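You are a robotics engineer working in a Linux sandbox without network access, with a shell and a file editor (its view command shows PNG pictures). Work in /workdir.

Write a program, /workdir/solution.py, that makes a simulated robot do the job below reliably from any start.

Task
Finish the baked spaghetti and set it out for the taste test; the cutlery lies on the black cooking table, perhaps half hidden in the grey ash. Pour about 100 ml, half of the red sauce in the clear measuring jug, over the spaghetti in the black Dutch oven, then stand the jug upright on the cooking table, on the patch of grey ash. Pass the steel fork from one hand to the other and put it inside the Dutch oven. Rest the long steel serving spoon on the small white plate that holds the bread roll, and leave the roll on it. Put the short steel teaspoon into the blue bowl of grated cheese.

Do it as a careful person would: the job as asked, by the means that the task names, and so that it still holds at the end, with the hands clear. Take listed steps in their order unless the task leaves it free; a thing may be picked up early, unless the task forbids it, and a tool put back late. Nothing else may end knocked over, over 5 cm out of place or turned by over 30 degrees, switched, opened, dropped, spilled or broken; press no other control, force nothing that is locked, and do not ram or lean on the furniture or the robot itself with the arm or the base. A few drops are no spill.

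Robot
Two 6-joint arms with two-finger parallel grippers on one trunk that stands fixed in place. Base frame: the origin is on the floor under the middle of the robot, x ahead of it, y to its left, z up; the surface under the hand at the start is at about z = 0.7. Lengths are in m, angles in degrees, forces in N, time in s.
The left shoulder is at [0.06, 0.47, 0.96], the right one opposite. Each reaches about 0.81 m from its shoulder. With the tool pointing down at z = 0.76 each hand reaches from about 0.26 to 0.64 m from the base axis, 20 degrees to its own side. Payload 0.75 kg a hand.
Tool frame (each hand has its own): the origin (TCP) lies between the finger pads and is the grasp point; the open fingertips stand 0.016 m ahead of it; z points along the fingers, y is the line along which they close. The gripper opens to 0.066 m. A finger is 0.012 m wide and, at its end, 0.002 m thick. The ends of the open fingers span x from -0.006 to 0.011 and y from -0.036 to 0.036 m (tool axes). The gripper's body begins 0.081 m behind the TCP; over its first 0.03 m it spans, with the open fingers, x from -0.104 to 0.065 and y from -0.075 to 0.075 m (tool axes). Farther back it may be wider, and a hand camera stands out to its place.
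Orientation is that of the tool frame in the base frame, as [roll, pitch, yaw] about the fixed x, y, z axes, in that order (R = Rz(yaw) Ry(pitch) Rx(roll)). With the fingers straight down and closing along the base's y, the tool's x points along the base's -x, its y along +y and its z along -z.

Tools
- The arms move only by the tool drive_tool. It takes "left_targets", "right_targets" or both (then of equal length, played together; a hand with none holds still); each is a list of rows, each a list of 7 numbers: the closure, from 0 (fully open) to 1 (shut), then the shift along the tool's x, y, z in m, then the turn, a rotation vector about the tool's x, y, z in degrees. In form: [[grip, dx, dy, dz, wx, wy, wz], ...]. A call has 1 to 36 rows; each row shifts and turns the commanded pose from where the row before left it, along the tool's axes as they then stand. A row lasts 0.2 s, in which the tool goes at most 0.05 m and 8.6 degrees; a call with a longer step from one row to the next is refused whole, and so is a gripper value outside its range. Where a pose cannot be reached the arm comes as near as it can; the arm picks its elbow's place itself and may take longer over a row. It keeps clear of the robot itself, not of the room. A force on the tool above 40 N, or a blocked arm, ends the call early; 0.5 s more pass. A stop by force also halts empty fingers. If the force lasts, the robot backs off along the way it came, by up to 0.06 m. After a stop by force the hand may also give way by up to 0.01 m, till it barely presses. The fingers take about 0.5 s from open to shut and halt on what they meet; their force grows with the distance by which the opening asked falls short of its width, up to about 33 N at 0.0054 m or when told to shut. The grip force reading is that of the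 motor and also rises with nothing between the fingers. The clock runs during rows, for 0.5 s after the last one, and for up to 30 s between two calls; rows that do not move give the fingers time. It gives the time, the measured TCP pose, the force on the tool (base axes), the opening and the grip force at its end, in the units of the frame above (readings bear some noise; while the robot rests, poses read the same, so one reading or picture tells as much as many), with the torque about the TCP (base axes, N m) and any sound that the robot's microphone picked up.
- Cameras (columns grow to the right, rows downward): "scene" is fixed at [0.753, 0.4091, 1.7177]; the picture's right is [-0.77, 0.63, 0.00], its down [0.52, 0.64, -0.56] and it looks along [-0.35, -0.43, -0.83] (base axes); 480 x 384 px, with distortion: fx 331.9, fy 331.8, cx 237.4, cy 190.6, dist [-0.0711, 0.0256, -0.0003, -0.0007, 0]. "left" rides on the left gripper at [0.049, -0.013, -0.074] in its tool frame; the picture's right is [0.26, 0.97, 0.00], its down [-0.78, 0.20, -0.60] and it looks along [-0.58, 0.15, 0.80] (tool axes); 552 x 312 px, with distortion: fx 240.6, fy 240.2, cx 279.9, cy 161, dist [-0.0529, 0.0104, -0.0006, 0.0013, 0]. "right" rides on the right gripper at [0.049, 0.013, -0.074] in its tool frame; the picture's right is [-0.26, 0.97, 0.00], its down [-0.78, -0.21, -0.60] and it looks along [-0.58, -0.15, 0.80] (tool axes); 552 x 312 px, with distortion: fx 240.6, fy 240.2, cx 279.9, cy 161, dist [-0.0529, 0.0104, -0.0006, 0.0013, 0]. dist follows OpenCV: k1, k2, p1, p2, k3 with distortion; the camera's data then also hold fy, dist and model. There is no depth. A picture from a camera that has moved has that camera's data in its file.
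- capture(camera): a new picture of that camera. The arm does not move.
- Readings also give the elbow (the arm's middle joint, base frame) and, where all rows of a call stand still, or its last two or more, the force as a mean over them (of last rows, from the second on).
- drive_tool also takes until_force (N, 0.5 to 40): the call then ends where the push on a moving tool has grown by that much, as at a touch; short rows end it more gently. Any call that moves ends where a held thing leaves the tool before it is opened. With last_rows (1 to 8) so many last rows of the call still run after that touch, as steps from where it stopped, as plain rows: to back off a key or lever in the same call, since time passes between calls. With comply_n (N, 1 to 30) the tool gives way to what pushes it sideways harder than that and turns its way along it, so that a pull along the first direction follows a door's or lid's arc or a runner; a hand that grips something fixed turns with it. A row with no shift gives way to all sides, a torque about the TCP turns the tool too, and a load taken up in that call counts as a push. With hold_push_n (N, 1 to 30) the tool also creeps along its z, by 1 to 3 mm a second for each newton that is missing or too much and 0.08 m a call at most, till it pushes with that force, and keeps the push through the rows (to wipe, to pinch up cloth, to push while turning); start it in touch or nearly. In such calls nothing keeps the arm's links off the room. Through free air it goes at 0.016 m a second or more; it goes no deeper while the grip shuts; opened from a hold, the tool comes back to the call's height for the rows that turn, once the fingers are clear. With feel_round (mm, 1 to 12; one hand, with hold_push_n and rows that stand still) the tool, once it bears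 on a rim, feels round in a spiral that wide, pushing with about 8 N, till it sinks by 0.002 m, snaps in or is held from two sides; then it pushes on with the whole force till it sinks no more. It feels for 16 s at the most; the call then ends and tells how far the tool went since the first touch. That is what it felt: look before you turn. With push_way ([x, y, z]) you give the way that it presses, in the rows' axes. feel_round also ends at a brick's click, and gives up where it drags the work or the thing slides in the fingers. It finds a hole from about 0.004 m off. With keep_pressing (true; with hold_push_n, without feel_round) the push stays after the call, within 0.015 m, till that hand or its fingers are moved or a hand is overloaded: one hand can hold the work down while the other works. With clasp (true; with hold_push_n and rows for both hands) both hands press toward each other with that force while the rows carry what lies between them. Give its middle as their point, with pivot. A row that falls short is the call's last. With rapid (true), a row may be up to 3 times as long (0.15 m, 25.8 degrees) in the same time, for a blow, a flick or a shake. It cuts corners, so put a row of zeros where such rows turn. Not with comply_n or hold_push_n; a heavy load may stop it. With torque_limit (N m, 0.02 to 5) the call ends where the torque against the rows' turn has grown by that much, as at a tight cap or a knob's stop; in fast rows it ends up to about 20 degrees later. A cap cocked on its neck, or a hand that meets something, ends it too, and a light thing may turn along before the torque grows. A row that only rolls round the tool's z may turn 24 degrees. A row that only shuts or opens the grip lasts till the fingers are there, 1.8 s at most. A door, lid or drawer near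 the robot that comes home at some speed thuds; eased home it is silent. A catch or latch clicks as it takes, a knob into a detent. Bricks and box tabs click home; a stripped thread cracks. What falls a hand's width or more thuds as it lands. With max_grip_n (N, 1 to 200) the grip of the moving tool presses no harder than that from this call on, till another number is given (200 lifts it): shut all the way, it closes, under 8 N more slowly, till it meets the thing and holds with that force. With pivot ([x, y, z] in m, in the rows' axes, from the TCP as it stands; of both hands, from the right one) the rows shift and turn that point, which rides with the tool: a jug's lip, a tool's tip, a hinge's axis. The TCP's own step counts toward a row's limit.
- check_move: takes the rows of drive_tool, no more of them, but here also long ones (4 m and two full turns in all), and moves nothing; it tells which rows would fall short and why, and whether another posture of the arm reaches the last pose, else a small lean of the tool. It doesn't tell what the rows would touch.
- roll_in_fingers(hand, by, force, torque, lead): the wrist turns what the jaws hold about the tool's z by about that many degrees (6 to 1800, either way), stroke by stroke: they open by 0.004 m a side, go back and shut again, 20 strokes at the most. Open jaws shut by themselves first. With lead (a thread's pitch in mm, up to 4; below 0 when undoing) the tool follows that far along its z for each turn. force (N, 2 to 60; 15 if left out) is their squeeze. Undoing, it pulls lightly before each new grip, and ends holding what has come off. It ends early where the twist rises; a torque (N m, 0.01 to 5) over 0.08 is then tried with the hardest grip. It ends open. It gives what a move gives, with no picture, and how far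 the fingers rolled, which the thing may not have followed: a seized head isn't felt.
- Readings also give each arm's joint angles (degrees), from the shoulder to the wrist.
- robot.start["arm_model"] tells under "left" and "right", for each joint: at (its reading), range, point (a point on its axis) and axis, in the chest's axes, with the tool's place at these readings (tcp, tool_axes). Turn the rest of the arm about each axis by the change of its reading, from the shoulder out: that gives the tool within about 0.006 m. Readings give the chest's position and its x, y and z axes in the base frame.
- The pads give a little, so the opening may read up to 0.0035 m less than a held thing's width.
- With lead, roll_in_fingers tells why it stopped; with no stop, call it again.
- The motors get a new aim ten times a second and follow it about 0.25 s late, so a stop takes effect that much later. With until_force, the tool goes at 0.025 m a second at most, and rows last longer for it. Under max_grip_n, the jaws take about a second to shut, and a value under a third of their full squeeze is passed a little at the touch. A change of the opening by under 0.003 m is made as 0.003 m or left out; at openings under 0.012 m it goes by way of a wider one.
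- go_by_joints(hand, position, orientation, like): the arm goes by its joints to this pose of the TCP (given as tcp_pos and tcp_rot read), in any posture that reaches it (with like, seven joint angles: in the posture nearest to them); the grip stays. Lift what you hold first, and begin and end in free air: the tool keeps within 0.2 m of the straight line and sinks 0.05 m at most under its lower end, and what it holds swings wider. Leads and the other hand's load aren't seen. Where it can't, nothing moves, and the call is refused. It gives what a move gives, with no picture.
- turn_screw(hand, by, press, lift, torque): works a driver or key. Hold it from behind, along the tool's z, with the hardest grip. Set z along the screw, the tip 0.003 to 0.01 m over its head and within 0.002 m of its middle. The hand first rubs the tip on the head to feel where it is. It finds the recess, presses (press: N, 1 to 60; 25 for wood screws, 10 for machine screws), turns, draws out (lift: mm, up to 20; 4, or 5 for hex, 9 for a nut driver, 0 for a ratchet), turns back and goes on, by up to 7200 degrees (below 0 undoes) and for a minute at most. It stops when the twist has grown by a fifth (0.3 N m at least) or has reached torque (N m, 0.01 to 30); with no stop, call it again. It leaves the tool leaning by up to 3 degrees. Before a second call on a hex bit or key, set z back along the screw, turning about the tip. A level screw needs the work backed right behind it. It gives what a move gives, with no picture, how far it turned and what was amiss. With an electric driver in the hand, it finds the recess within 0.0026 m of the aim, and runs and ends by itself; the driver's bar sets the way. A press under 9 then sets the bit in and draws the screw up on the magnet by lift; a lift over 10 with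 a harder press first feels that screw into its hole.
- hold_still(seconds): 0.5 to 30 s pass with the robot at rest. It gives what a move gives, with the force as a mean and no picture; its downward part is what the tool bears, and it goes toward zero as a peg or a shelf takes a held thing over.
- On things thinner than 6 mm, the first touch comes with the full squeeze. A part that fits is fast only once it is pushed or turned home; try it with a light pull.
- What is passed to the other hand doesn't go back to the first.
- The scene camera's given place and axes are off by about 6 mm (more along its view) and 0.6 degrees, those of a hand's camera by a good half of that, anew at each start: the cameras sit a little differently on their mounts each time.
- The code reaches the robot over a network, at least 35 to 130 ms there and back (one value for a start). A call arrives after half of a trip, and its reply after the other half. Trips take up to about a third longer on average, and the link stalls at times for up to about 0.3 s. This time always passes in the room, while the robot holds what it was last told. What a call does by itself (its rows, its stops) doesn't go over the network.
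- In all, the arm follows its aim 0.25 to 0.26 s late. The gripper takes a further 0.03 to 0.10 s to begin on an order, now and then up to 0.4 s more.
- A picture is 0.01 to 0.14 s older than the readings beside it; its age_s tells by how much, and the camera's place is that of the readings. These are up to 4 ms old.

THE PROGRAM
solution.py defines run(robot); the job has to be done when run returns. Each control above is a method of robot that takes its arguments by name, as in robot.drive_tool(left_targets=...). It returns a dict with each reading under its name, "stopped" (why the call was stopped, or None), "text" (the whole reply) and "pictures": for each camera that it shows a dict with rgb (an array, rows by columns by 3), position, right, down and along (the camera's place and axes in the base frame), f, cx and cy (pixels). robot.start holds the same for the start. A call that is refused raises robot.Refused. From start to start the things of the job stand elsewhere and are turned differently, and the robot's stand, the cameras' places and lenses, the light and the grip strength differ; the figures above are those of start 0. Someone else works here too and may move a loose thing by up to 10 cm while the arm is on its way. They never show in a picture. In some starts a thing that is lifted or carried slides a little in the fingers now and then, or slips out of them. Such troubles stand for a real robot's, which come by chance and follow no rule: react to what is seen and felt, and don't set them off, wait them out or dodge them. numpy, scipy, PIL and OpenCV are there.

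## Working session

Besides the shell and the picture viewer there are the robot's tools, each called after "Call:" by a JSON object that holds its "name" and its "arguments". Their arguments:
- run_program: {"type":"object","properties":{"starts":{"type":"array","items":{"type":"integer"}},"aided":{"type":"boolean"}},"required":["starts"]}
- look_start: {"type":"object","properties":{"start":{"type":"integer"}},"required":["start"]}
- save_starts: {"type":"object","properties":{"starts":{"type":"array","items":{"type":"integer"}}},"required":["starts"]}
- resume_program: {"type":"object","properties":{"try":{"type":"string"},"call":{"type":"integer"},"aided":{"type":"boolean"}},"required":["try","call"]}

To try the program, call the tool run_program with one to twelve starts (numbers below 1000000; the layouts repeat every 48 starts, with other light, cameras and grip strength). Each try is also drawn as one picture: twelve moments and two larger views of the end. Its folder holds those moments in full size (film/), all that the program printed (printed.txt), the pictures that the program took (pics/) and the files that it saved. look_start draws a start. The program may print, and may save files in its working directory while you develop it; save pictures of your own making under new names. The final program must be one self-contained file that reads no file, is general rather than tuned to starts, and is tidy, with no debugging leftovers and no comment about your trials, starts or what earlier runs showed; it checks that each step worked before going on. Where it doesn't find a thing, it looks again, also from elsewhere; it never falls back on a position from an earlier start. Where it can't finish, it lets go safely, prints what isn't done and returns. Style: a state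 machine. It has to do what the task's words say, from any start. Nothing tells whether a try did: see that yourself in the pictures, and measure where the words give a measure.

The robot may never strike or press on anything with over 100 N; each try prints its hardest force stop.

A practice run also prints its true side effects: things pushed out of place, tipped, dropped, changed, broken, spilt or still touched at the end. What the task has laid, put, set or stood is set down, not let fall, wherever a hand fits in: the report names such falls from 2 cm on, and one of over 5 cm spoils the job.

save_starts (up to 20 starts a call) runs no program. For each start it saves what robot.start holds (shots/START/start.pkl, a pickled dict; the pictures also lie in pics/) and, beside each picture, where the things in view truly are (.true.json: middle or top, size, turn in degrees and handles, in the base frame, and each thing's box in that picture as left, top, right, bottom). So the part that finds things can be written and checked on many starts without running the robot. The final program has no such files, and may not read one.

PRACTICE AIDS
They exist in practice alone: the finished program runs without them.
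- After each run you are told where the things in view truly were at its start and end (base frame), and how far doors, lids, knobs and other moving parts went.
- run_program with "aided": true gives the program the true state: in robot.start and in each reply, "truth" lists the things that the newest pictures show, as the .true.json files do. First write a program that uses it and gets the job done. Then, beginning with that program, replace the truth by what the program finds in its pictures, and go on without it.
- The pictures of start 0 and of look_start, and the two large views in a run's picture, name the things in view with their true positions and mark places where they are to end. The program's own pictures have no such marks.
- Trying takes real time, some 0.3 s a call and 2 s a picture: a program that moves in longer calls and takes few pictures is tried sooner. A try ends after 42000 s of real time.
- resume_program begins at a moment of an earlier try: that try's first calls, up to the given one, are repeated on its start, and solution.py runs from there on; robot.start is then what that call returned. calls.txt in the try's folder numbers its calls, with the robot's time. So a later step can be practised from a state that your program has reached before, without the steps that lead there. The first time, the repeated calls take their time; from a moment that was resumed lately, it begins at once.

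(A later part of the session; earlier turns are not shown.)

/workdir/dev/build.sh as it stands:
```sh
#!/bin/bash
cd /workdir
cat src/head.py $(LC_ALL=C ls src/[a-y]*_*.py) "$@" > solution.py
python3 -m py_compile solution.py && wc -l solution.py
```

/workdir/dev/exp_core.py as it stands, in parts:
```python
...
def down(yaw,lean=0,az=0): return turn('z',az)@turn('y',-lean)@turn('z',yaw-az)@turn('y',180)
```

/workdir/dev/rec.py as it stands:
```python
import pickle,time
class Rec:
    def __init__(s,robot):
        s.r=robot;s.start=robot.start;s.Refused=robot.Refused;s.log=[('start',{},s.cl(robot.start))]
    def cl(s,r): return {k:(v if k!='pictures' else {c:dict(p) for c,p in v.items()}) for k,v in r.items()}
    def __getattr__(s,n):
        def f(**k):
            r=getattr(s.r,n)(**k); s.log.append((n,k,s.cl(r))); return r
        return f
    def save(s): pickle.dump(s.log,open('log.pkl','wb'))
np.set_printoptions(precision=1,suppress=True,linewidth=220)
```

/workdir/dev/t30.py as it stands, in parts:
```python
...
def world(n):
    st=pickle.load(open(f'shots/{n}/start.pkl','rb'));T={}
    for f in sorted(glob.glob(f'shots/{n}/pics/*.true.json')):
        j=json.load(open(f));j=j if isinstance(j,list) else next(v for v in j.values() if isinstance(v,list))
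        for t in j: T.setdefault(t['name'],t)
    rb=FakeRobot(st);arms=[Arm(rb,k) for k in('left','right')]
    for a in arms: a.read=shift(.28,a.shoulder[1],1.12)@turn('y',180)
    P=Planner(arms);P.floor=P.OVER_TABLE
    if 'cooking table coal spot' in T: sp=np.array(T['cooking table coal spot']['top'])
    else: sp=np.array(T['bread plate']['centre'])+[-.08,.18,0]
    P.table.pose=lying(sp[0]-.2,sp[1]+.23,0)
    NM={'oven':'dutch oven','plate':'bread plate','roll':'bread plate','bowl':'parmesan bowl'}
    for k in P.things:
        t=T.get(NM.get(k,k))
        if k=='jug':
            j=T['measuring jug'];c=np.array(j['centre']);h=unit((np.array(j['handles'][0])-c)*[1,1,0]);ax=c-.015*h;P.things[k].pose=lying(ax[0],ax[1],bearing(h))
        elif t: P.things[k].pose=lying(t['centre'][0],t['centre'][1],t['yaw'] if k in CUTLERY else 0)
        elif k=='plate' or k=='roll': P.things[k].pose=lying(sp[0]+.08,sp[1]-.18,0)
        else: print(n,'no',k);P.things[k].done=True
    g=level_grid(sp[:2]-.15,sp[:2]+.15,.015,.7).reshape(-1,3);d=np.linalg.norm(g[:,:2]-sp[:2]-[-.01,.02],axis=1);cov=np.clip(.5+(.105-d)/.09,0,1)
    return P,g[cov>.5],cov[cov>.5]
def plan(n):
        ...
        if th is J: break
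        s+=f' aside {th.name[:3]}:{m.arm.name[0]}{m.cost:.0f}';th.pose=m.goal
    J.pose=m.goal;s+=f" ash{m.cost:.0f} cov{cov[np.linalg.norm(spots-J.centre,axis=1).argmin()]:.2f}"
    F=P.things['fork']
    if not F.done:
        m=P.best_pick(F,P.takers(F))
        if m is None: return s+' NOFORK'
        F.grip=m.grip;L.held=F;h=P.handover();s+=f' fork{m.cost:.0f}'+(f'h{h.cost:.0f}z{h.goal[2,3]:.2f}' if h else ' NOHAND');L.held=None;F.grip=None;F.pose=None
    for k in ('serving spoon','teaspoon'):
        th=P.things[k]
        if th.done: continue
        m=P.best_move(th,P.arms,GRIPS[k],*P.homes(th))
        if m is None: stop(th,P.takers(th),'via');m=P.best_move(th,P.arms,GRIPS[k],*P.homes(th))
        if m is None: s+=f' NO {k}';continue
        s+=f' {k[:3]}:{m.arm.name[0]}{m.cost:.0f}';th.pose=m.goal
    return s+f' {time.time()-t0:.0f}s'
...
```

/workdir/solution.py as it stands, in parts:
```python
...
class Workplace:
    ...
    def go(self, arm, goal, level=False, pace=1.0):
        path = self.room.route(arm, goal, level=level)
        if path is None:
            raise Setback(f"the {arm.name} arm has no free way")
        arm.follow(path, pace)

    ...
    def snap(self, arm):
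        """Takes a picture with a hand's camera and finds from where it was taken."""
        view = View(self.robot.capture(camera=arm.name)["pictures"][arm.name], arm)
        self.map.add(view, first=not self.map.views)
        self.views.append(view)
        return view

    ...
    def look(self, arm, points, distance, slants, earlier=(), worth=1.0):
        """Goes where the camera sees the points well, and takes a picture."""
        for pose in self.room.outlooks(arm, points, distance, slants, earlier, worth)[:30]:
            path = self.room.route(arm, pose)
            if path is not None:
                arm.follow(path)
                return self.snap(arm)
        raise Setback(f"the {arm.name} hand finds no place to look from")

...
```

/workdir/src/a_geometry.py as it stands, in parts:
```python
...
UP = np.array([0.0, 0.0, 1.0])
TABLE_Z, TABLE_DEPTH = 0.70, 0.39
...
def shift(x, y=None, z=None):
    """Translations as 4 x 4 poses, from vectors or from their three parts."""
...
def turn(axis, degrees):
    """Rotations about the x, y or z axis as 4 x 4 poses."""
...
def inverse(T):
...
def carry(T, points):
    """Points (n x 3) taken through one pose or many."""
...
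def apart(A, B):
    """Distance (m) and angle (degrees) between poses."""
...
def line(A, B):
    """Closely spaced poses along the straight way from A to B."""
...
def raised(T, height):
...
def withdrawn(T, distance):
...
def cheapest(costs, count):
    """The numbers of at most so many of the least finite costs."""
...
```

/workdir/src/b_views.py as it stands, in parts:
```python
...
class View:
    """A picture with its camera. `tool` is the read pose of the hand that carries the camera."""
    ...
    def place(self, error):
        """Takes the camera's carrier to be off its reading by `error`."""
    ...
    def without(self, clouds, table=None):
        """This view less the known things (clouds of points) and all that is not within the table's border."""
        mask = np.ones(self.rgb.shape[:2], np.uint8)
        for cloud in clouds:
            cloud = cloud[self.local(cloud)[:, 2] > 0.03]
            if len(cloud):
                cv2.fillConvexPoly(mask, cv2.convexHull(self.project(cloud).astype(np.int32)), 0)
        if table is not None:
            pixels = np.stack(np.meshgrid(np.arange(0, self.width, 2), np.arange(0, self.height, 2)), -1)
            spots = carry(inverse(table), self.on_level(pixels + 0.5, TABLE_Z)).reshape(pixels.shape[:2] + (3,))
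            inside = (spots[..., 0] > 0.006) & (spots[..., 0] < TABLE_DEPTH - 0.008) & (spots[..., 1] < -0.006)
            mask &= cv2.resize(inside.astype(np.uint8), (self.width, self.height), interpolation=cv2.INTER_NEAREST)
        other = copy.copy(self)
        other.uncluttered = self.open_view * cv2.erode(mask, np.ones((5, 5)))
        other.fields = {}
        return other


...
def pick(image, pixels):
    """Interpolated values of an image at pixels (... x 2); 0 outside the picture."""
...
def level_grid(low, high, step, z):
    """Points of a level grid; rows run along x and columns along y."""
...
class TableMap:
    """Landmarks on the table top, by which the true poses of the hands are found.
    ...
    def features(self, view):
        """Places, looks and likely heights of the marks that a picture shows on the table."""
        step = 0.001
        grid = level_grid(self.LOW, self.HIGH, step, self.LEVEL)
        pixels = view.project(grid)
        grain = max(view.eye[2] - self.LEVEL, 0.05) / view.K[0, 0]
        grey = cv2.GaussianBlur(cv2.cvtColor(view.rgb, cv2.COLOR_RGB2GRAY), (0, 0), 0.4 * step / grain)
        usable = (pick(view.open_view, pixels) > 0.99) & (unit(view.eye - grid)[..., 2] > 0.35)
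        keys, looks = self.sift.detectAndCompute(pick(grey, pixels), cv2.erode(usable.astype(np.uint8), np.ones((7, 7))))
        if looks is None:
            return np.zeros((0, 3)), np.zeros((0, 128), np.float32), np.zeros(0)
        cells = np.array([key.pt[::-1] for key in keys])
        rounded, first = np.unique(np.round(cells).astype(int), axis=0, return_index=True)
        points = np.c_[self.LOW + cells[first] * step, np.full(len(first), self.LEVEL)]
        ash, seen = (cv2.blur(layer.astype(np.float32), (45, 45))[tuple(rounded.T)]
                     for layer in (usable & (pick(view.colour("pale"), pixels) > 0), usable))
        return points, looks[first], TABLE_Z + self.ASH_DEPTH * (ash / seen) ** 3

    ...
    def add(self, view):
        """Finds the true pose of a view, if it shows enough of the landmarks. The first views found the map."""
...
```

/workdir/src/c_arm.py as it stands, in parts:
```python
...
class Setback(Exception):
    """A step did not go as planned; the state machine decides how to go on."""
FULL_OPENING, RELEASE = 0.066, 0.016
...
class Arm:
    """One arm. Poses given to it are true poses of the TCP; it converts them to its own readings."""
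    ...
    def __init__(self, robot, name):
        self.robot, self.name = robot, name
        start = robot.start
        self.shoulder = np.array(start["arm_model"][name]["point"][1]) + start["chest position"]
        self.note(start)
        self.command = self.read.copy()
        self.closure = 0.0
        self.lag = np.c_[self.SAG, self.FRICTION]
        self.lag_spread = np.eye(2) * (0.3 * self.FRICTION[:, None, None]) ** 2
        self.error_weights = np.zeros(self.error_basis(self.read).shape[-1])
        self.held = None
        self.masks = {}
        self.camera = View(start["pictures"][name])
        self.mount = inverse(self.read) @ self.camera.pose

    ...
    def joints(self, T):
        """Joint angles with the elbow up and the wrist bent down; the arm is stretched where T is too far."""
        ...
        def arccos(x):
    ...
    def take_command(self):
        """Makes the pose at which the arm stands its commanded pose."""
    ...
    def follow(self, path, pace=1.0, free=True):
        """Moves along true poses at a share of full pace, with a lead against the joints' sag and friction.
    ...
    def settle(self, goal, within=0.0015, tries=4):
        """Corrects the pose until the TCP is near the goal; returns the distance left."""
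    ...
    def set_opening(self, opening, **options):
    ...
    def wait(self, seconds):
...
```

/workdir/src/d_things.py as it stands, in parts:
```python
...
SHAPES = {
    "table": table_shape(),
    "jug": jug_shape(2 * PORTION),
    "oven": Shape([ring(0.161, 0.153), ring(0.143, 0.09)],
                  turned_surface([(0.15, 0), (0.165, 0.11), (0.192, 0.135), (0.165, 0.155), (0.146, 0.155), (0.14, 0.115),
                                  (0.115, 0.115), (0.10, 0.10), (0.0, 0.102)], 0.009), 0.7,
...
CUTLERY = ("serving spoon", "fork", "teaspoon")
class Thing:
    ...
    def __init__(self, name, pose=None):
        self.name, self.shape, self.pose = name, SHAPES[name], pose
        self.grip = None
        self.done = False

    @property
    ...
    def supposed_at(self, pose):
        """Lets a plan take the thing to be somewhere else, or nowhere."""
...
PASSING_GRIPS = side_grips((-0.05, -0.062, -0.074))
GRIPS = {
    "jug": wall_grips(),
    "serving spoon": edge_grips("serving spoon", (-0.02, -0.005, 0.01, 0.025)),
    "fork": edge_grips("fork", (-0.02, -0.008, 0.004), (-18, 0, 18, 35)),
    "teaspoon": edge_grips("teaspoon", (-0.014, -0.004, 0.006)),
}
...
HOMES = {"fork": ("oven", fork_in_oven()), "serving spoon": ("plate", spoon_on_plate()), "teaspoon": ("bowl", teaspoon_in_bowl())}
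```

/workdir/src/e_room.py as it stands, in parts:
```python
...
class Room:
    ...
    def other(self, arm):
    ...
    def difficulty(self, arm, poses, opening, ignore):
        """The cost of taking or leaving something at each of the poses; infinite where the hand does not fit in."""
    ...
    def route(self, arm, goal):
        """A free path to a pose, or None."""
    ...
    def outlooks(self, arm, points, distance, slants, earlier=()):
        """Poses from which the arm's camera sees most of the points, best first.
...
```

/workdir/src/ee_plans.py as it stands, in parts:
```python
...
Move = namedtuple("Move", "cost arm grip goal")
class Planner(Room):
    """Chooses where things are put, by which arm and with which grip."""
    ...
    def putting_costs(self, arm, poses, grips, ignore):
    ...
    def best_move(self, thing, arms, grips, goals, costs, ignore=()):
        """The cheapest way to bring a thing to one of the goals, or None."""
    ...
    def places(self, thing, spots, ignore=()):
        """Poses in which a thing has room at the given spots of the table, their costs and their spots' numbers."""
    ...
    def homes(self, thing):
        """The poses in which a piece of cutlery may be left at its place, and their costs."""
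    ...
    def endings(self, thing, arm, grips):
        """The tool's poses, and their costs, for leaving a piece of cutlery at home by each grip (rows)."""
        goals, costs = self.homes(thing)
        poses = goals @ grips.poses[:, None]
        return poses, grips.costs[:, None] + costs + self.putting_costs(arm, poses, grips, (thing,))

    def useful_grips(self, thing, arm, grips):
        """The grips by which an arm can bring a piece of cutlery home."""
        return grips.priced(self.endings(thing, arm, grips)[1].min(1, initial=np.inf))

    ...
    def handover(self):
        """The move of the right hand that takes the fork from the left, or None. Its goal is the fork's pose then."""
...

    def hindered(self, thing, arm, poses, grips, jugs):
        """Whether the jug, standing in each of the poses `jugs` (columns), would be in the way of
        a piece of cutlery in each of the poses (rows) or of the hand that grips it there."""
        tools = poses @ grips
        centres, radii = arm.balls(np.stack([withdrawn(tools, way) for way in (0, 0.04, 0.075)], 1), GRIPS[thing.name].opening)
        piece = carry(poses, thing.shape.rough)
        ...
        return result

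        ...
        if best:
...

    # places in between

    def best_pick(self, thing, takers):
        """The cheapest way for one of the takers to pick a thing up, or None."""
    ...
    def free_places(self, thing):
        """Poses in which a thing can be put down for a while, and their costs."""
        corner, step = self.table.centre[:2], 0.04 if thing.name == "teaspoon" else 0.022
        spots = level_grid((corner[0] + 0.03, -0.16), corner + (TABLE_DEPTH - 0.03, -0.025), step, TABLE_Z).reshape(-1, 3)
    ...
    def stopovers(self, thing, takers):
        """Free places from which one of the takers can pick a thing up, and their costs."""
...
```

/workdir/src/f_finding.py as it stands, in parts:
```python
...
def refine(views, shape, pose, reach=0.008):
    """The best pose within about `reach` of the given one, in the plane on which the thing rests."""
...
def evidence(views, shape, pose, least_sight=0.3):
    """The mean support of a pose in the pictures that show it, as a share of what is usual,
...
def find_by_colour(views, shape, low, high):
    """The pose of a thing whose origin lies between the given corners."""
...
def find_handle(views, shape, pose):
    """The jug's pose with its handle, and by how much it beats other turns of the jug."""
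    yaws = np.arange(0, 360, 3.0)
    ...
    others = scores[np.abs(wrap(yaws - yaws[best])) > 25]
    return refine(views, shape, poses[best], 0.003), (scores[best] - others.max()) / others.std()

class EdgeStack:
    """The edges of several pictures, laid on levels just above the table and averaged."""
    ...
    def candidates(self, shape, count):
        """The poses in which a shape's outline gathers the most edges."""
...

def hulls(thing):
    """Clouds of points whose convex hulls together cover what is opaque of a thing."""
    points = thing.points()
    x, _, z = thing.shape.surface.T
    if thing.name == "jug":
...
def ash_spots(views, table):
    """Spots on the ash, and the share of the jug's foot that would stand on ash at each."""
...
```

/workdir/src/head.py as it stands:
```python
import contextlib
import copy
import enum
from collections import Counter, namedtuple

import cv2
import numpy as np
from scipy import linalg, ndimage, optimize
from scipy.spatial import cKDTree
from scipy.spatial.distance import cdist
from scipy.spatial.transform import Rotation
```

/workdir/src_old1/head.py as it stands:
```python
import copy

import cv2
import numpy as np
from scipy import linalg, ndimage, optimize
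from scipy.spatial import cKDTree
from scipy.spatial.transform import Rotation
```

```bash
cd /workdir && python3 - <<'E'
p='src/ee_plans.py'
s=open(p).read();i=s.index('    def hindered(');j=s.index('    # places in between')
s=s[:i]+'''    def hindered(self, thing, pose, arm, grip, jugs):
        """Whether the jug, standing in each of the poses `jugs`, would be in the way of a piece of cutlery
        or of the hand that grips it."""
        centres, radii = arm.balls(withdrawn(pose @ grip, np.array([0, 0.04, 0.075])), GRIPS[thing.name].opening)
        piece = carry(pose, thing.shape.rough)
        balls = np.vstack([centres.reshape(-1, 3), piece]) - TABLE_Z * UP
        radii = np.r_[np.tile(radii, 3), np.zeros(len(piece))] + 0.012
        low = balls[:, 2] - radii < SHAPES["jug"].height
        body = cdist(jugs[:, :2, 3], balls[low, :2]) < radii[low] + np.interp(balls[low, 2], (0, 0.11, 0.145), (0.049, 0.058, 0.072))
        handle = cdist(jugs[:, :2, 3] + 0.093 * jugs[:, :2, 0], balls[low, :2]) < radii[low] + 0.014
        return (body | handle).any(1)

    def home_barred(self, thing, jugs):
        """Whether the jug, standing in each of the poses, would bar all ways of leaving a piece of cutlery at home."""
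        barred, grips, (goals, _) = np.ones(len(jugs), bool), GRIPS[thing.name], self.homes(thing)
        for arm in self.arms:
            for k in cheapest(self.endings(thing, arm, grips).ravel(), 300):
                if barred.any():
                    barred[barred] = self.hindered(thing, goals[k % len(goals)], arm, grips.poses[k // len(goals)], jugs[barred])
        return barred

    def tolls(self, thing, takers, poses, jugs):
        """The cost of picking a piece of cutlery up from each of the poses (rows),
        with the jug standing in each of the poses `jugs` (columns)."""
        result = np.full((len(poses), len(jugs)), np.inf)
        for arm, grips in takers.items():
            for k in cheapest(grips.costs, 20):
                costs = grips.costs[k] + self.difficulty(arm, poses @ grips.poses[k], grips.opening, (thing, self.things["jug"]))
                for row, pose, cost in zip(result, poses, costs):
                    better = np.flatnonzero(row > cost + 1)
                    if len(better):
                        row[better[~self.hindered(thing, pose, arm, grips.poses[k], jugs[better])]] = cost
        return result

    def moves_aside(self, thing):
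        """Moves of a piece of cutlery to free places: the cheapest ones and a sample of the rest."""
        goals, costs = self.free_places(thing)
        order = np.argsort(costs)
        order = np.r_[order[:80], order[80::len(order) // 120 + 1]]
        grips, moves = GRIPS[thing.name], {}
        for arm in self.arms:
            picking = grips.costs + self.difficulty(arm, thing.pose @ grips.poses, grips.opening, (thing,))
            for k in cheapest(picking, 16):
                rows = [row for row in order if row not in moves or moves[row].cost > picking[k] + costs[row] + 1]
                totals = picking[k] + costs[rows] + self.putting_costs(arm, goals[rows] @ grips.poses[k], grips, (thing,))
                for row, total in zip(rows, totals):
                    if total < (moves[row].cost if row in moves else np.inf):
                        moves[row] = Move(total, arm, grips.poses[k], goals[row])
        return list(moves.values())

    def way_to_ash(self, spots, cover):
        """The next thing to move, and its move, so that the jug comes to stand on the ash where it leaves
        all cutlery within reach: the jug itself or a piece that has to be set aside."""
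        jug = self.things["jug"]
        pieces = [self.things[name] for name in CUTLERY if not self.things[name].done]
        poses, costs, spot = self.places(jug, spots, pieces)
        with jug.supposed_at(None):
            takers = [self.takers(piece) for piece in pieces]
            barred = sum(self.home_barred(piece, poses) for piece in pieces if piece.name != "fork")
        costs = np.where(barred, np.inf, costs + (1 - cover[spot]) / 0.035)
        tolls = [self.tolls(piece, grips, piece.pose[None], poses) for piece, grips in zip(pieces, takers)]
        best = self.best_move(jug, self.arms, GRIPS["jug"], poses, costs + sum(toll[0] for toll in tolls), pieces)
        if best and best.cost < sum(toll.min() for toll in tolls) + self.SETTING_ASIDE + 2:
            return jug, best
        asides = [self.moves_aside(piece) for piece in pieces]
        for k, moves in enumerate(asides):
            after = self.tolls(pieces[k], takers[k], np.array([move.goal for move in moves]).reshape(-1, 4, 4), poses)
            tolls[k] = np.vstack([tolls[k], after + np.array([move.cost + self.SETTING_ASIDE for move in moves])[:, None]])
        best = self.best_move(jug, self.arms, GRIPS["jug"], poses, costs + sum(toll.min(0) for toll in tolls), pieces)
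        for piece, moves, toll in zip(pieces, asides, tolls) if best else ():
            choice = toll[:, np.argmin(sum(apart(poses, best.goal)))].argmin()
            if choice:
                return piece, moves[choice - 1]
        return jug, best

'''+s[j:]
a='''        """The tool's poses, and their costs, for leaving a piece of cutlery at home by each grip (rows)."""
        goals, costs = self.homes(thing)
        poses = goals @ grips.poses[:, None]
        return poses, grips.costs[:, None] + costs + self.putting_costs(arm, poses, grips, (thing,))
'''
assert a in s
s=s.replace(a,'''        """The costs of leaving a piece of cutlery by each grip (rows) in each of its poses at home (columns)."""
        goals, costs = self.homes(thing)
        return grips.costs[:, None] + costs + self.putting_costs(arm, goals @ grips.poses[:, None], grips, (thing,))
''').replace("self.endings(thing, arm, grips)[1].min(","self.endings(thing, arm, grips).min(")
open(p,'w').write(s)
E
export OMP_NUM_THREADS=1 OPENBLAS_NUM_THREADS=1; (python3 dev/t30.py $(seq 0 23) > /tmp/a.txt 2>&1 &  python3 dev/t30.py $(seq 24 47) > /tmp/b.txt 2>&1; wait); cat /tmp/a.txt /tmp/b.txt | sed 's/\[.*\] //; s/mid:r0 //'
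```

```text
 0 pour2f0b270 aside ser:l1 ash9 cov1.00 fork1h2z0.84 ser:l10 tea:l1 14s
 1 pour3f0b280 aside ser:l2 aside tea:l1 ash9 cov1.00 fork1h2z0.88 ser:l8 tea:l2 17s
 2 pour2f0b280 aside ser:l1 ash9 cov1.00 fork0h2z0.84 ser:l7 tea:l0 11s
 3 pour3f0b280 aside ser:l2 ash9 cov1.00 fork3h2z0.84 ser:l6 tea:l0 11s
 4 pour1f0b280 ash10 cov1.00 fork0h1z0.80 ser:l7 tea:l1 2s
 5 pour3f0b270 aside tea:l1 ash8 cov1.00 fork0h1z0.80 ser:l6 tea:l2 12s
 6 pour1f0b270 aside tea:l1 ash9 cov1.00 fork0h1z0.80 ser:l8 tea:l3 9s
 7 pour3f0b270 aside for:l1 ash10 cov1.00 fork0h2z0.84 ser:l8 tea:l3 10s
 8 pour2f0b270 aside ser:l1 ash9 cov1.00 fork0h2z0.80 via:l11 ser:r7 tea:l0 9s
 9 pour2f0b270 ash10 cov1.00 fork1h2z0.80 ser:l8 tea:l2 2s
10 pour3f0b300 ash7 cov1.00 fork0h2z0.84 ser:l6 tea:l2 3s
11 pour3f0b280 aside ser:l3 ash11 cov1.00 fork1h3z0.88 ser:l6 tea:l4 9s
12 pour1f0b280 aside for:l2 aside tea:l1 ash8 cov1.00 fork0h1z0.80 ser:l10 tea:l1 17s
13 pour2f0b280 aside ser:l1 aside tea:l2 ash11 cov1.00 fork1h3z0.88 ser:l7 tea:l4 22s
14 pour3f1b110 aside ser:l2 aside tea:l7 ash8 cov1.00 fork1h2z0.80 ser:l7 tea:l1 19s
15 prejug:l2 pour2f0b270 aside tea:l2 ash12 cov1.00 fork1h2z0.84 ser:l8 tea:l3 13s
16 pour2f0b270 aside tea:l1 ash11 cov1.00 fork2h2z0.84 ser:l7 tea:l3 12s
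17 prejug:l2 pour2f0b270 aside ser:l2 ash11 cov1.00 fork1h3z0.84 ser:l7 tea:l3 15s
18 pour3f0b290 aside ser:l4 aside tea:l2 ash20 cov0.61 fork0h2z0.88 ser:l10 tea:l0 15s
19 prejug:l2 pour2f0b280 aside ser:l1 aside tea:l3 ash9 cov1.00 fork1h3z0.80 ser:l6 tea:l2 25s
20 pour3f0b290 aside tea:l1 ash11 cov1.00 fork2h2z0.84 ser:l7 tea:l3 14s
21 pour3f0b290 aside ser:l1 ash9 cov1.00 fork1h3z0.88 ser:l7 tea:l4 13s
22 pour2f0b270 aside ser:l4 ash8 cov1.00 fork0h1z0.80 ser:l9 tea:l2 12s
23 pour2f0b270 ash12 cov1.00 fork3h2z0.84 ser:l8 tea:l3 2s
24 pour3f0b260 ash14 cov1.00 fork2h1z0.80 ser:l9 tea:l5 2s
25 pour4f0b270 ash11 cov1.00 fork0h2z0.84 ser:l9 tea:l4 2s
26 pour2f0b270 aside tea:l1 ash8 cov1.00 fork0h1z0.80 ser:l8 tea:l1 9s
27 pour2f0b290 aside ser:l1 ash12 cov0.96 fork1h2z0.84 via:l10 ser:l6 tea:l3 15s
28 pour2f0b260 aside ser:l5 aside tea:l1 ash12 cov1.00 fork0h1z0.80 ser:r9 tea:l3 13s
29 pour3f0b280 aside tea:l1 ash10 cov1.00 fork1h2z0.84 ser:l8 tea:l3 12s
30 pour2f0b280 aside tea:l1 ash8 cov1.00 fork1h3z0.84 ser:l7 tea:l1 12s
31 prejug:l2 pour2f0b270 aside tea:l1 ash12 cov1.00 fork0h1z0.80 ser:l8 tea:l4 8s
32 pour2f0b270 aside tea:l1 ash9 cov1.00 fork0h1z0.80 ser:l7 tea:l3 10s
33 prejug:l2 pour2f0b270 ash12 cov1.00 fork0h1z0.80 ser:l9 tea:l4 3s
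34 pour3f0b280 aside tea:l1 ash8 cov1.00 fork1h2z0.84 ser:l6 tea:l2 15s
35 pour3f0b280 aside ser:l2 aside tea:l1 ash9 cov1.00 fork1h1z0.80 ser:l7 tea:l2 21s
36 prejug:l2 pour2f0b290 aside ser:l3 NOASH
37 pour3f0b280 ash12 cov1.00 fork1h2z0.84 ser:l7 via:l4 tea:l3 3s
38 pour3f0b280 aside tea:l1 ash9 cov1.00 fork1h2z0.88 ser:l9 tea:l3 10s
39 pour1f0b280 aside ser:l2 ash10 cov1.00 fork1h2z0.80 via:l10 ser:r8 tea:l1 9s
40 pour2f0b280 aside tea:l1 ash9 cov1.00 fork1h3z0.84 ser:l9 tea:l2 10s
41 prejug:l2 pour2f0b270 aside ser:l1 aside tea:l1 ash9 cov1.00 fork0h1z0.80 ser:l7 tea:l3 20s
42 pour1f0b280 aside ser:l1 aside for:l1 ash12 cov1.00 fork0h1z0.80 ser:l7 tea:l4 13s
43 pour2f0b280 aside ser:l1 aside tea:l1 ash9 cov1.00 fork1h2z0.80 ser:l7 tea:l2 15s
44 prejug:l2 pour2f0b270 aside ser:l1 ash12 cov1.00 fork1h2z0.84 ser:l9 tea:l4 13s
45 pour3f0b290 aside ser:l1 aside tea:l1 ash7 cov1.00 fork0h2z0.88 via:l9 ser:l7 tea:l0 20s
46 pour2f0b290 aside ser:l2 ash8 cov1.00 fork0h2z0.80 ser:l6 tea:l2 11s
47 pour3f0b270 aside tea:l1 ash11 cov1.00 fork1h3z0.84 ser:l9 tea:l4 9s
```

```bash
cd /workdir && cat > src/g_watch.py <<'E'


# ------------------------------------------------------------------ looking

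class Lookout:
    """Moves the arms about, takes pictures and keeps the room's record up to date."""

    NEAR_CORNER, FAR_CORNER = (0.21, -0.58), (0.68, 0.46)

    def __init__(self, robot):
        self.robot = robot
        self.left, self.right = self.arms = [Arm(robot, name) for name in ("left", "right")]
        self.room = Planner(self.arms)
        self.things = self.room.things
        self.map = TableMap(self.arms)
        self.views = []
        self.scene_error = np.zeros(6)
        self.ash = None

    def go(self, arm, goal):
        path = self.room.route(arm, goal)
        if path is None:
            raise Setback(f"the {arm.name} arm has no free way")
        arm.follow(path, 0.6 if arm.held else 1.0)

    def park(self, arm):
        """Takes an arm out of the way, high over its own side."""
        rest = shift(0.28, arm.shoulder[1], 1.12) @ turn("y", 180)
        if arm.held:
            rest = rest @ turn("z", np.clip(arm.joints(arm.read)[5], -120, 120))
        if apart(arm.pose, rest)[0] > 0.04:
            self.go(arm, rest)

    def snap(self, arm):
        """Takes a picture with a hand's camera and finds from where it was taken."""
        view = View(self.robot.capture(camera=arm.name)["pictures"][arm.name], arm)
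        if arm.held:
            view = view.without(hulls(arm.held, arm.pose @ inverse(arm.held.grip)))
        self.map.add(view)
        return view

    def overview(self):
        view = View(self.robot.capture(camera="scene")["pictures"]["scene"])
        view.place(self.scene_error)
        return view

    def look(self, arm, points, distance, slants, earlier=()):
        """Takes a picture of the points from a direction in which the earlier views have not seen them."""
        self.park(self.room.other(arm))
        for pose in self.room.outlooks(arm, points, distance, slants, earlier)[:20]:
            path = self.room.route(arm, pose)
            if path is not None:
                arm.follow(path)
                return self.snap(arm)
        raise Setback(f"the {arm.name} hand finds no place to look from")

    def seeing_arms(self):
        return [arm for arm in self.arms if arm.held is not self.things["jug"]]

    def look_at(self, shape, pose, earlier=(), arm=None):
        """Takes a close picture of a thing."""
        arm = arm or min(self.seeing_arms(), key=lambda arm: np.linalg.norm(arm.shoulder - pose[:3, 3] + (0, 0.05, 0)))
        points = carry(pose, shape.outline)
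        distance = 0.1 + 1.1 * np.linalg.norm(points - points.mean(0), axis=1).max()
        return self.look(arm, points[::len(points) // 24 + 1], max(distance, 0.2), (0, 15, 30, 45), earlier)

    def survey(self):
        """Looks over the table and finds the things on it."""
        self.room.floor = self.room.OVER_ALL
        earlier, self.views = self.views[-8:], []
        for arm, low, high, level, count in ((self.left, (0.24, 0.02), (0.66, 0.44), 0.705, 6),
                                             (self.right, (0.24, -0.14), (0.62, 0.16), 0.74, 3),
                                             (self.right, (0.26, -0.52), (0.62, -0.16), 0.83, 2)):
            points = level_grid(low, high, 0.04, level).reshape(-1, 3)
            for k in range(count * (arm in self.seeing_arms())):
                self.views.append(self.look(arm, points, 0.36 if k < 3 else 0.3, (0, 12, 24, 36), self.views + earlier))
        if not self.room.table.standing:
            self.find(self.room.table)
        wanted = [thing for thing in self.things.values() if thing.grip is None and not (thing.done and thing.name in CUTLERY)]
        for thing in wanted:
            thing.pose = None
        for thing in wanted:
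            self.find(thing)
        self.room.floor = self.room.OVER_TABLE
        if self.ash is None:
            self.ash = ash_spots(self.cleared(self.views), self.room.table.pose)
            self.park(self.right)
            oven = self.things["oven"]
            self.scene_error[:3] = oven.centre - refine([self.overview()], oven.shape, oven.pose, 0.03)[:3, 3]

    def cleared(self, views, thing=None):
        """The views with only the bare table and the given thing left in them."""
        clouds = [cloud for other in self.things.values() if other.standing and other is not thing for cloud in hulls(other, other.pose)]
        return [view.without(clouds, self.room.table.pose) for view in views]

    def search(self, thing):
        """A thing's most likely pose, and whether the pictures leave no doubt of it."""
        shape, views, distinct = thing.shape, self.views, True
        if thing.name == "table":
            pose = find_by_colour(views, shape, (0.17, 0.30), (0.36, 0.52))
        elif thing.name == "oven":
            views = views if self.right in self.seeing_arms() else [self.overview()] * 2
            pose = find_by_colour(views, shape, self.NEAR_CORNER, self.FAR_CORNER)
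        elif thing.name in CUTLERY:
            views, corner = self.cleared(views, thing), self.room.table.centre
            stack = EdgeStack(views, (corner[0], -0.16), (corner[0] + TABLE_DEPTH, corner[1]))
            pose, distinct = find_by_edges(views, shape, stack)
        else:
            oven = self.things["oven"]
            views = [view.without(hulls(oven, oven.pose)) for view in views]
            pose = find_by_colour(views, shape, self.NEAR_CORNER, self.FAR_CORNER)
            if thing.name == "jug":
                pose, distinct = find_handle(views, shape, pose)
        strength, sight = evidence(views, shape, pose)
        return pose, strength * (sight > 1.2), distinct

    def find(self, thing):
        """Finds a thing in the pictures, and looks more closely as long as they leave a doubt."""
        for looks in range(5):
            pose, strength, distinct = self.search(thing)
            if strength > 0.7 - 0.08 * looks and (distinct or looks > 2):
                thing.pose, thing.strength = pose, min(strength, 1.0)
                return
            self.views.append(self.look_at(thing.shape, pose, self.views))
        raise Setback(f"the {thing.name} was not found")

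    def confirm(self, thing, views, reach=0.008):
        """Sharpens a thing's pose with fresh pictures. The last of them must not show that it has gone."""
        if thing.name in CUTLERY and not thing.done:
            views = self.cleared(views, thing)
        pose = refine(views, thing.shape, thing.pose, reach)
        strength, sight = evidence(views[-1:], thing.shape, pose)
        if sight > 0.2 and strength < 0.35 * thing.strength:
            raise Setback(f"the {thing.name} is not where it was")
        thing.pose = pose
E
python3 - <<'E'
def sub(f,a,b):
    s=open(f).read(); assert s.count(a)==1,(f,a,s.count(a)); open(f,'w').write(s.replace(a,b))
f='src/f_finding.py'
sub(f,'''def hulls(thing):
    """Clouds of points whose convex hulls together cover what is opaque of a thing."""
    points = thing.points()
''','''def find_by_edges(views, shape, stack):
    """The pose of a piece of cutlery, and whether it clearly beats all others."""
    poses = np.array([refine(views, shape, pose, 0.003) for pose in stack.candidates(shape, 5)])
    strengths = np.array([evidence(views, shape, pose, 1.0)[0] for pose in poses])
    best = poses[strengths.argmax()]
    distance, angle = apart(poses, best)
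    return best, strengths.max() > 1.25 * strengths[(distance > 0.012) | (angle > 8)].max(initial=0)


def hulls(thing, pose):
    """Clouds of points whose convex hulls together cover what is opaque of a thing."""
    points = carry(pose, thing.shape.surface)
''')
sub(f,'''and by how much it beats other turns of the jug."""''','''and whether it clearly beats other turns of the jug."""''')
sub(f,"(scores[best] - others.max()) / others.std()","scores[best] - others.max() > 3 * others.std()")
sub('src/d_things.py',"        self.done = False\n","        self.strength = 1.0\n        self.done = False\n")
b='src/b_views.py'
sub(b,"usable = (pick(view.open_view, pixels) > 0.99)","usable = (pick(view.uncluttered, pixels) > 0.99)")
sub(b,"other.uncluttered = self.open_view * cv2.erode","other.uncluttered = self.uncluttered * cv2.erode")
E
cat > src/i_handling.py <<'E'


# ------------------------------------------------------------------ handling

class Hands(Lookout):
    """Picks things up, passes them on and sets them down."""

    APPROACH = 0.075

    def take(self, thing, move, grips):
        """Picks a thing up from the table; the hand checks on its way in that the thing is still there."""
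        arm, views = move.arm, []
        self.park(self.room.other(arm))
        arm.set_opening(grips.opening)
        self.go(arm, withdrawn(thing.pose @ move.grip, self.APPROACH))
        for distance in (self.APPROACH, 0.03, 0.0):
            arm.settle(withdrawn(thing.pose @ move.grip, distance))
            views.append(self.snap(arm))
            self.confirm(thing, views[-2:], 0.01 if len(views) == 1 else 0.004)
            arm.settle(withdrawn(thing.pose @ move.grip, distance), 0.002)
        self.grasp(arm, thing, move.grip, grips)
        arm.follow(line(arm.pose, raised(arm.pose, 0.03)), 0.25, free=False)
        self.check_hold(arm)

    def grasp(self, arm, thing, grip, grips):
        """Shuts the fingers on a thing, which comes to lie midway between them."""
        offset = (inverse(thing.pose @ grip) @ arm.pose)[:3, 3]
        arm.set_opening(0.0)
        arm.wait(0.5)
        if not grips.widths[0] <= arm.opening <= grips.widths[1]:
            arm.set_opening(grips.opening)
            raise Setback(f"the {arm.name} hand did not get hold of the {thing.name}")
        arm.held, arm.grips, thing.grip = thing, grips, grip @ shift(offset * [1, 0, 1])

    def check_hold(self, arm):
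        """Checks by the fingers' opening that a thing is still between them."""
        thing = arm.held
        if arm.opening < arm.grips.widths[0]:
            arm.held = thing.grip = thing.pose = None
            raise Setback(f"the {thing.name} has slipped out of the {arm.name} hand")

    def put(self, move, holder=None):
        """Sets the held thing down; `holder` is what it is set on, if that is not the table."""
        arm, thing, goal = move.arm, move.arm.held, move.goal
        self.go(arm, raised(goal @ thing.grip, 0.06))
        view = self.snap(arm)
        if holder:
            rest = inverse(holder.pose) @ goal
            self.confirm(holder, [view])
            goal = holder.pose @ rest
        arm.settle(raised(goal @ thing.grip, 0.015))
        self.check_hold(arm)
        arm.follow(line(arm.pose, raised(goal @ thing.grip, -0.003 * (thing.name == "jug"))), 0.12, free=False)
        thing.pose = goal
        self.let_go(arm)

    def let_go(self, arm):
        arm.set_opening(arm.opening + RELEASE)
        arm.wait(0.5)
        arm.held.grip = arm.held = None
        arm.follow(line(arm.pose, withdrawn(arm.pose, self.APPROACH)), 0.35, free=False)

    def carry_out(self, thing, move, holder=None):
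        """Makes a planned move of a thing."""
        if move is None:
            raise Setback(f"there is no way to move the {thing.name}")
        if move.arm.held is not thing:
            self.take(thing, move, GRIPS[thing.name])
        self.put(move, holder)

    def bring_within_reach(self, thing, takers):
        """Puts a thing down where one of the takers can pick it up."""
        goals, costs = self.room.stopovers(thing, takers)
        self.carry_out(thing, self.room.best_move(thing, self.arms, GRIPS[thing.name], goals, costs))

    def pass_fork(self):
        """The right hand takes the fork from the left."""
        giver, taker, fork = self.left, self.right, self.left.held
        move = self.room.handover()
        if move is None:
            raise Setback("there is no room to pass the fork")
        self.go(giver, move.goal @ fork.grip)
        self.snap(giver)
        giver.settle(move.goal @ fork.grip)
        self.check_hold(giver)
        fork.pose = giver.pose @ inverse(fork.grip)
        taker.set_opening(PASSING_GRIPS.opening)
        self.go(taker, withdrawn(fork.pose @ move.grip, self.APPROACH))
        for distance in (self.APPROACH, 0.035, 0.0):
            taker.settle(withdrawn(fork.pose @ move.grip, distance))
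            self.snap(taker)
            taker.settle(withdrawn(fork.pose @ move.grip, distance), 0.002)
        self.grasp(taker, fork, move.grip, PASSING_GRIPS)
        giver.held = None
        giver.set_opening(GRIPS["fork"].opening)
        giver.follow(line(giver.pose, withdrawn(giver.pose, self.APPROACH)), 0.35, free=False)
        self.check_hold(taker)
E
sed -i 's/        self.held = None$/        self.held = self.grips = None/' src/c_arm.py; grep -n "self.held" src/c_arm.py
```

```text
52:        self.held = self.grips = None
149:        return carry(inverse(self.held.grip), self.held.shape.rough) if self.held else None
```

```bash
cd /workdir && cat > dev/exp6.py <<'E'
import time,traceback
def run(robot):
    robot=Rec(robot)
    try: exp(robot)
    except Exception: print(traceback.format_exc()[-700:])
    finally: robot.save()
def tr(robot,name):
    for cam in ('scene','left','right'):
        t=[t for t in robot.capture(camera=cam)['truth'] if t['name']==name]
        if t: return t[0]
def exp(robot):
    W=Hands(robot);P=W.room;L,R=W.arms
    for a in W.arms: a.take_command()
    W.survey();print('views',len(W.views),'t',robot.log[-1][2].get('clock'),{k[:4]:round(t.strength,2) for k,t in W.things.items()})
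    off=W.things['plate'].centre-tr(robot,'bread plate')['centre'];off[2]=0
    def rep(th,tag,arm=None):
        t=tr(robot,th.name);T=arm.pose@inverse(th.grip) if arm else th.pose
        if not t: print(tag,'unseen');return
        c=carry(T,[[0,0,th.shape.height/2]])[0]
        print(f"{th.name[:4]} {tag} d{(np.array(t['centre'])+off-c)@T[:3,:3]*1e3} tilt {t.get('tilt')} vs {np.degrees(np.arccos(T[2,2])):.0f}",arm.opening if arm else '')
    for name in ('fork','serving spoon','teaspoon'):
      try:
        th=W.things[name];H=W.things[HOMES[name][0]]
        if name=='fork':
            m=P.best_pick(th,P.takers(th));W.take(th,m,GRIPS[name]);rep(th,'lift',L);W.pass_fork();rep(th,'passed',R);W.park(L)
            m=P.best_move(th,W.arms,PASSING_GRIPS,*P.homes(th))
        else:
            m=P.best_move(th,W.arms,GRIPS[name],*P.homes(th))
            if m is None: W.bring_within_reach(th,P.takers(th));m=P.best_move(th,W.arms,GRIPS[name],*P.homes(th))
            W.take(th,m,GRIPS[name]);rep(th,'lift',m.arm)
        W.put(m,H);th.done=True;W.snap(m.arm);W.look_at(th.shape,th.pose,arm=m.arm);rep(th,'put')
      except Setback as e:
        print('SETBACK',e)
        for a in W.arms:
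            if a.held: return
            a.follow(line(a.pose,raised(a.pose,.08)),.4)
    for a in W.arms: W.park(a)
E
dev/build.sh dev/rec.py dev/exp6.py
```

```text
1794 solution.py
```

Call:
{"name": "run_program", "arguments": {"starts": [0,3,23], "aided": true}}

```text
start 0: the program ran to its end; ended at 136 s after 66 calls; force stops 0; side effects: fork is still touched; picture: runs/012_start0/film.png
truly, at the start (base frame, m): measuring jug middle [0.263, -0.01, 0.772], turned -81.0 degrees; dutch oven middle [0.361, -0.349, 0.777], turned -74.0 degrees; cooking table coal spot top [0.4, 0.18, 0.7], turned -90.0 degrees; fork middle [0.284, 0.351, 0.711], turned -3.0 degrees; serving spoon middle [0.362, 0.163, 0.711], turned 14.0 degrees; bread plate middle [0.48, 0.0, 0.71], turned -90.0 degrees; teaspoon middle [0.28, 0.265, 0.707], turned 0.0 degrees; parmesan bowl middle [0.511, 0.356, 0.728], turned -50.0 degrees; cheesy meatball middle [0.332, -0.217, 0.799]; plain meatball middle [0.3, -0.227, 0.791]; cheesy meatball middle [0.276, -0.257, 0.801]; baked spaghetti serving middle [0.336, -0.24, 0.769]; baked spaghetti serving middle [0.394, -0.243, 0.767]; cheesy meatball middle [0.25, -0.279, 0.792]; baked spaghetti serving middle [0.288, -0.26, 0.768]; wire bail middle [0.453, -0.326, 0.835], turned to -0.0 degrees (shut 0.0, open 90.0)
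truly, at the end (base frame, m): measuring jug middle [0.263, -0.01, 0.772], turned -81.0 degrees; dutch oven middle [0.361, -0.349, 0.777], turned -74.0 degrees; cooking table coal spot top [0.4, 0.18, 0.7], turned -90.0 degrees; fork middle [0.371, 0.085, 0.813], turned 158.0 degrees; serving spoon middle [0.362, 0.163, 0.711], turned 14.0 degrees; bread plate middle [0.48, 0.0, 0.71], turned -90.0 degrees; teaspoon middle [0.28, 0.265, 0.707], turned 0.0 degrees; parmesan bowl middle [0.511, 0.356, 0.728], turned -50.0 degrees; bread roll middle [0.48, 0.0, 0.73]; cheesy meatball middle [0.332, -0.217, 0.799]; baked spaghetti serving middle [0.394, -0.243, 0.767]; baked spaghetti serving middle [0.336, -0.24, 0.769]; baked spaghetti serving middle [0.44, -0.27, 0.769]; baked spaghetti serving middle [0.288, -0.26, 0.768]; cheesy meatball middle [0.276, -0.257, 0.801]; baked spaghetti serving middle [0.466, -0.317, 0.768]
truly, parts that move: wire bail turns from 0 (shut) to 90 (open) degrees: -0 at the start, -0 to -0 on the way, -0 at the end
views 11 t None {'oven': np.float64(0.9), 'plat': np.float64(0.96), 'roll': 1.0, 'bowl': np.float64(0.88), 'jug': 1.0, 'serv': 1.0, 'fork': np.float64(0.88), 'teas': 1.0}
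fork lift d[ 2.6 -0.   2.2] tilt 0 vs 0 0.0061
SETBACK the right hand did not get hold of the fork

start 3: the program ran to its end; ended at 110 s after 35 calls; force stops 0; side effects: none; picture: runs/012_start3/film.png
truly, at the start (base frame, m): measuring jug middle [0.315, -0.03, 0.772], turned 180.0 degrees; dutch oven middle [0.452, -0.331, 0.777], turned 165.0 degrees; cooking table coal spot top [0.45, 0.18, 0.7], turned -90.0 degrees; fork middle [0.425, 0.31, 0.711], turned 85.0 degrees; serving spoon middle [0.41, 0.11, 0.711], turned 0.0 degrees; bread plate middle [0.53, 0.0, 0.71], turned -90.0 degrees; teaspoon middle [0.303, 0.242, 0.707], turned 30.0 degrees; parmesan bowl middle [0.531, 0.299, 0.728], turned -92.0 degrees; cheesy meatball middle [0.376, -0.242, 0.787]; cheesy meatball middle [0.473, -0.204, 0.786]; baked spaghetti serving middle [0.385, -0.249, 0.766]; plain meatball middle [0.334, -0.296, 0.787]; baked spaghetti serving middle [0.476, -0.227, 0.768]; baked spaghetti serving middle [0.441, -0.288, 0.77]; baked spaghetti serving middle [0.344, -0.328, 0.765]; bread roll middle [0.53, 0.0, 0.73]
truly, at the end (base frame, m): measuring jug middle [0.315, -0.03, 0.772], turned 180.0 degrees; dutch oven middle [0.452, -0.331, 0.777], turned 165.0 degrees; cooking table coal spot top [0.45, 0.18, 0.7], turned -90.0 degrees; fork middle [0.425, 0.31, 0.711], turned 85.0 degrees; serving spoon middle [0.41, 0.11, 0.711], turned 0.0 degrees; bread plate middle [0.53, 0.0, 0.71], turned -90.0 degrees; parmesan bowl middle [0.531, 0.299, 0.728], turned -92.0 degrees; wire bail middle [0.425, -0.422, 0.835], turned to -0.0 degrees (shut 0.0, open 90.0); cheesy meatball middle [0.368, -0.426, 0.79]; baked spaghetti serving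 middle [0.37, -0.405, 0.763]; plain meatball middle [0.334, -0.296, 0.787]; baked spaghetti serving middle [0.426, -0.437, 0.768]; baked spaghetti serving middle [0.344, -0.328, 0.765]; baked spaghetti serving middle [0.405, -0.339, 0.767]; baked spaghetti serving middle [0.463, -0.374, 0.77]; baked spaghetti serving middle [0.48, -0.439, 0.769]
truly, parts that move: wire bail turns from 0 (shut) to 90 (open) degrees: -0 at the start, -0 to -0 on the way, -0 at the end
   ~~~~~~~~^^
  File "solution.py", line 1503, in survey
    self.find(thing)
    ~~~~~~~~~^^^^^^^
  File "solution.py", line 1544, in find
    self.views.append(self.look_at(thing.shape, pose, self.views))
                      ~~~~~~~~~~~~^^^^^^^^^^^^^^^^^^^^^^^^^^^^^^^
  File "solution.py", line 1485, in look_at
    return self.look(arm, points[::len(points) // 24 + 1], max(distance, 0.2), (0, 15, 30, 45), earlier)
           ~~~~~~~~~^^^^^^^^^^^^^^^^^^^^^^^^^^^^^^^^^^^^^^^^^^^^^^^^^^^^^^^^^^^^^^^^^^^^^^^^^^^^^^^^^^^^
  File "solution.py", line 1475, in look
    raise Setback(f"the {arm.name} hand finds no place to look from")
<run_path>.Setback: the left hand finds no place to look from

start 23: the program ran to its end; ended at 315 s after 171 calls; force stops 0; side effects: none; picture: runs/012_start23/film.png
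truly, at the start (base frame, m): measuring jug middle [0.365, -0.08, 0.772], turned 180.0 degrees; dutch oven middle [0.517, -0.354, 0.777], turned 94.0 degrees; cooking table coal spot top [0.5, 0.13, 0.7], turned -90.0 degrees; fork middle [0.369, 0.249, 0.711], turned -122.0 degrees; serving spoon middle [0.46, 0.06, 0.711], turned 0.0 degrees; bread plate middle [0.58, -0.05, 0.71], turned -90.0 degrees; teaspoon middle [0.419, 0.12, 0.707], turned 3.0 degrees; parmesan bowl middle [0.617, 0.226, 0.728], turned 8.0 degrees; wire bail middle [0.422, -0.358, 0.835], turned to -0.0 degrees (shut 0.0, open 90.0); cheesy meatball middle [0.399, -0.306, 0.79]; plain meatball middle [0.512, -0.231, 0.787]; baked spaghetti serving middle [0.42, -0.301, 0.763]; baked spaghetti serving middle [0.484, -0.251, 0.765]; baked spaghetti serving middle [0.408, -0.364, 0.768]; baked spaghetti serving middle [0.494, -0.312, 0.767]; cheesy meatball middle [0.576, -0.253, 0.787]
truly, at the end (base frame, m): measuring jug middle [0.365, -0.08, 0.772], turned 180.0 degrees; dutch oven middle [0.517, -0.354, 0.777], turned 94.0 degrees; cooking table coal spot top [0.5, 0.13, 0.7], turned -90.0 degrees; fork middle [0.51, -0.357, 0.802], turned 78.0 degrees; serving spoon middle [0.525, -0.009, 0.722], turned -91.0 degrees; bread plate middle [0.58, -0.05, 0.71], turned -90.0 degrees; teaspoon middle [0.601, 0.248, 0.748], turned -57.0 degrees; parmesan bowl middle [0.617, 0.226, 0.728], turned 8.0 degrees; wire bail middle [0.422, -0.358, 0.835], turned to -0.0 degrees (shut 0.0, open 90.0); baked spaghetti serving middle [0.424, -0.416, 0.769]; cheesy meatball middle [0.399, -0.306, 0.79]; baked spaghetti serving middle [0.408, -0.364, 0.768]; baked spaghetti serving middle [0.463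, -0.451, 0.767]; cheesy meatball middle [0.519, -0.489, 0.799]; baked spaghetti serving middle [0.48, -0.379, 0.77]; baked spaghetti serving middle [0.42, -0.301, 0.763]
truly, parts that move: wire bail turns from 0 (shut) to 90 (open) degrees: -0 at the start, -0 to -0 on the way, -0 at the end
views 12 t None {'oven': 1.0, 'plat': np.float64(0.99), 'roll': np.float64(0.91), 'bowl': 1.0, 'jug': np.float64(0.89), 'serv': np.float64(0.97), 'fork': 1.0, 'teas': np.float64(0.82)}
fork lift d[-2.8 -1.8  1.3] tilt 1 vs 1 0.0059
fork passed d[-1.7 -6.   8.5] tilt 55 vs 55 0.0023
fork put d[ 0.6 17.   3. ] tilt 83 vs 90 
serv lift d[-1.8 -2.1  1.3] tilt 2 vs 0 0.0107
serv put d[-0.2 -0.5 -1. ] tilt 7 vs 3 
teas lift d[ 1.6 -2.4  1.8] tilt 18 vs 0 0.0046
teas put d[ 9.4 -5.5 -5.8] tilt 24 vs 20
```

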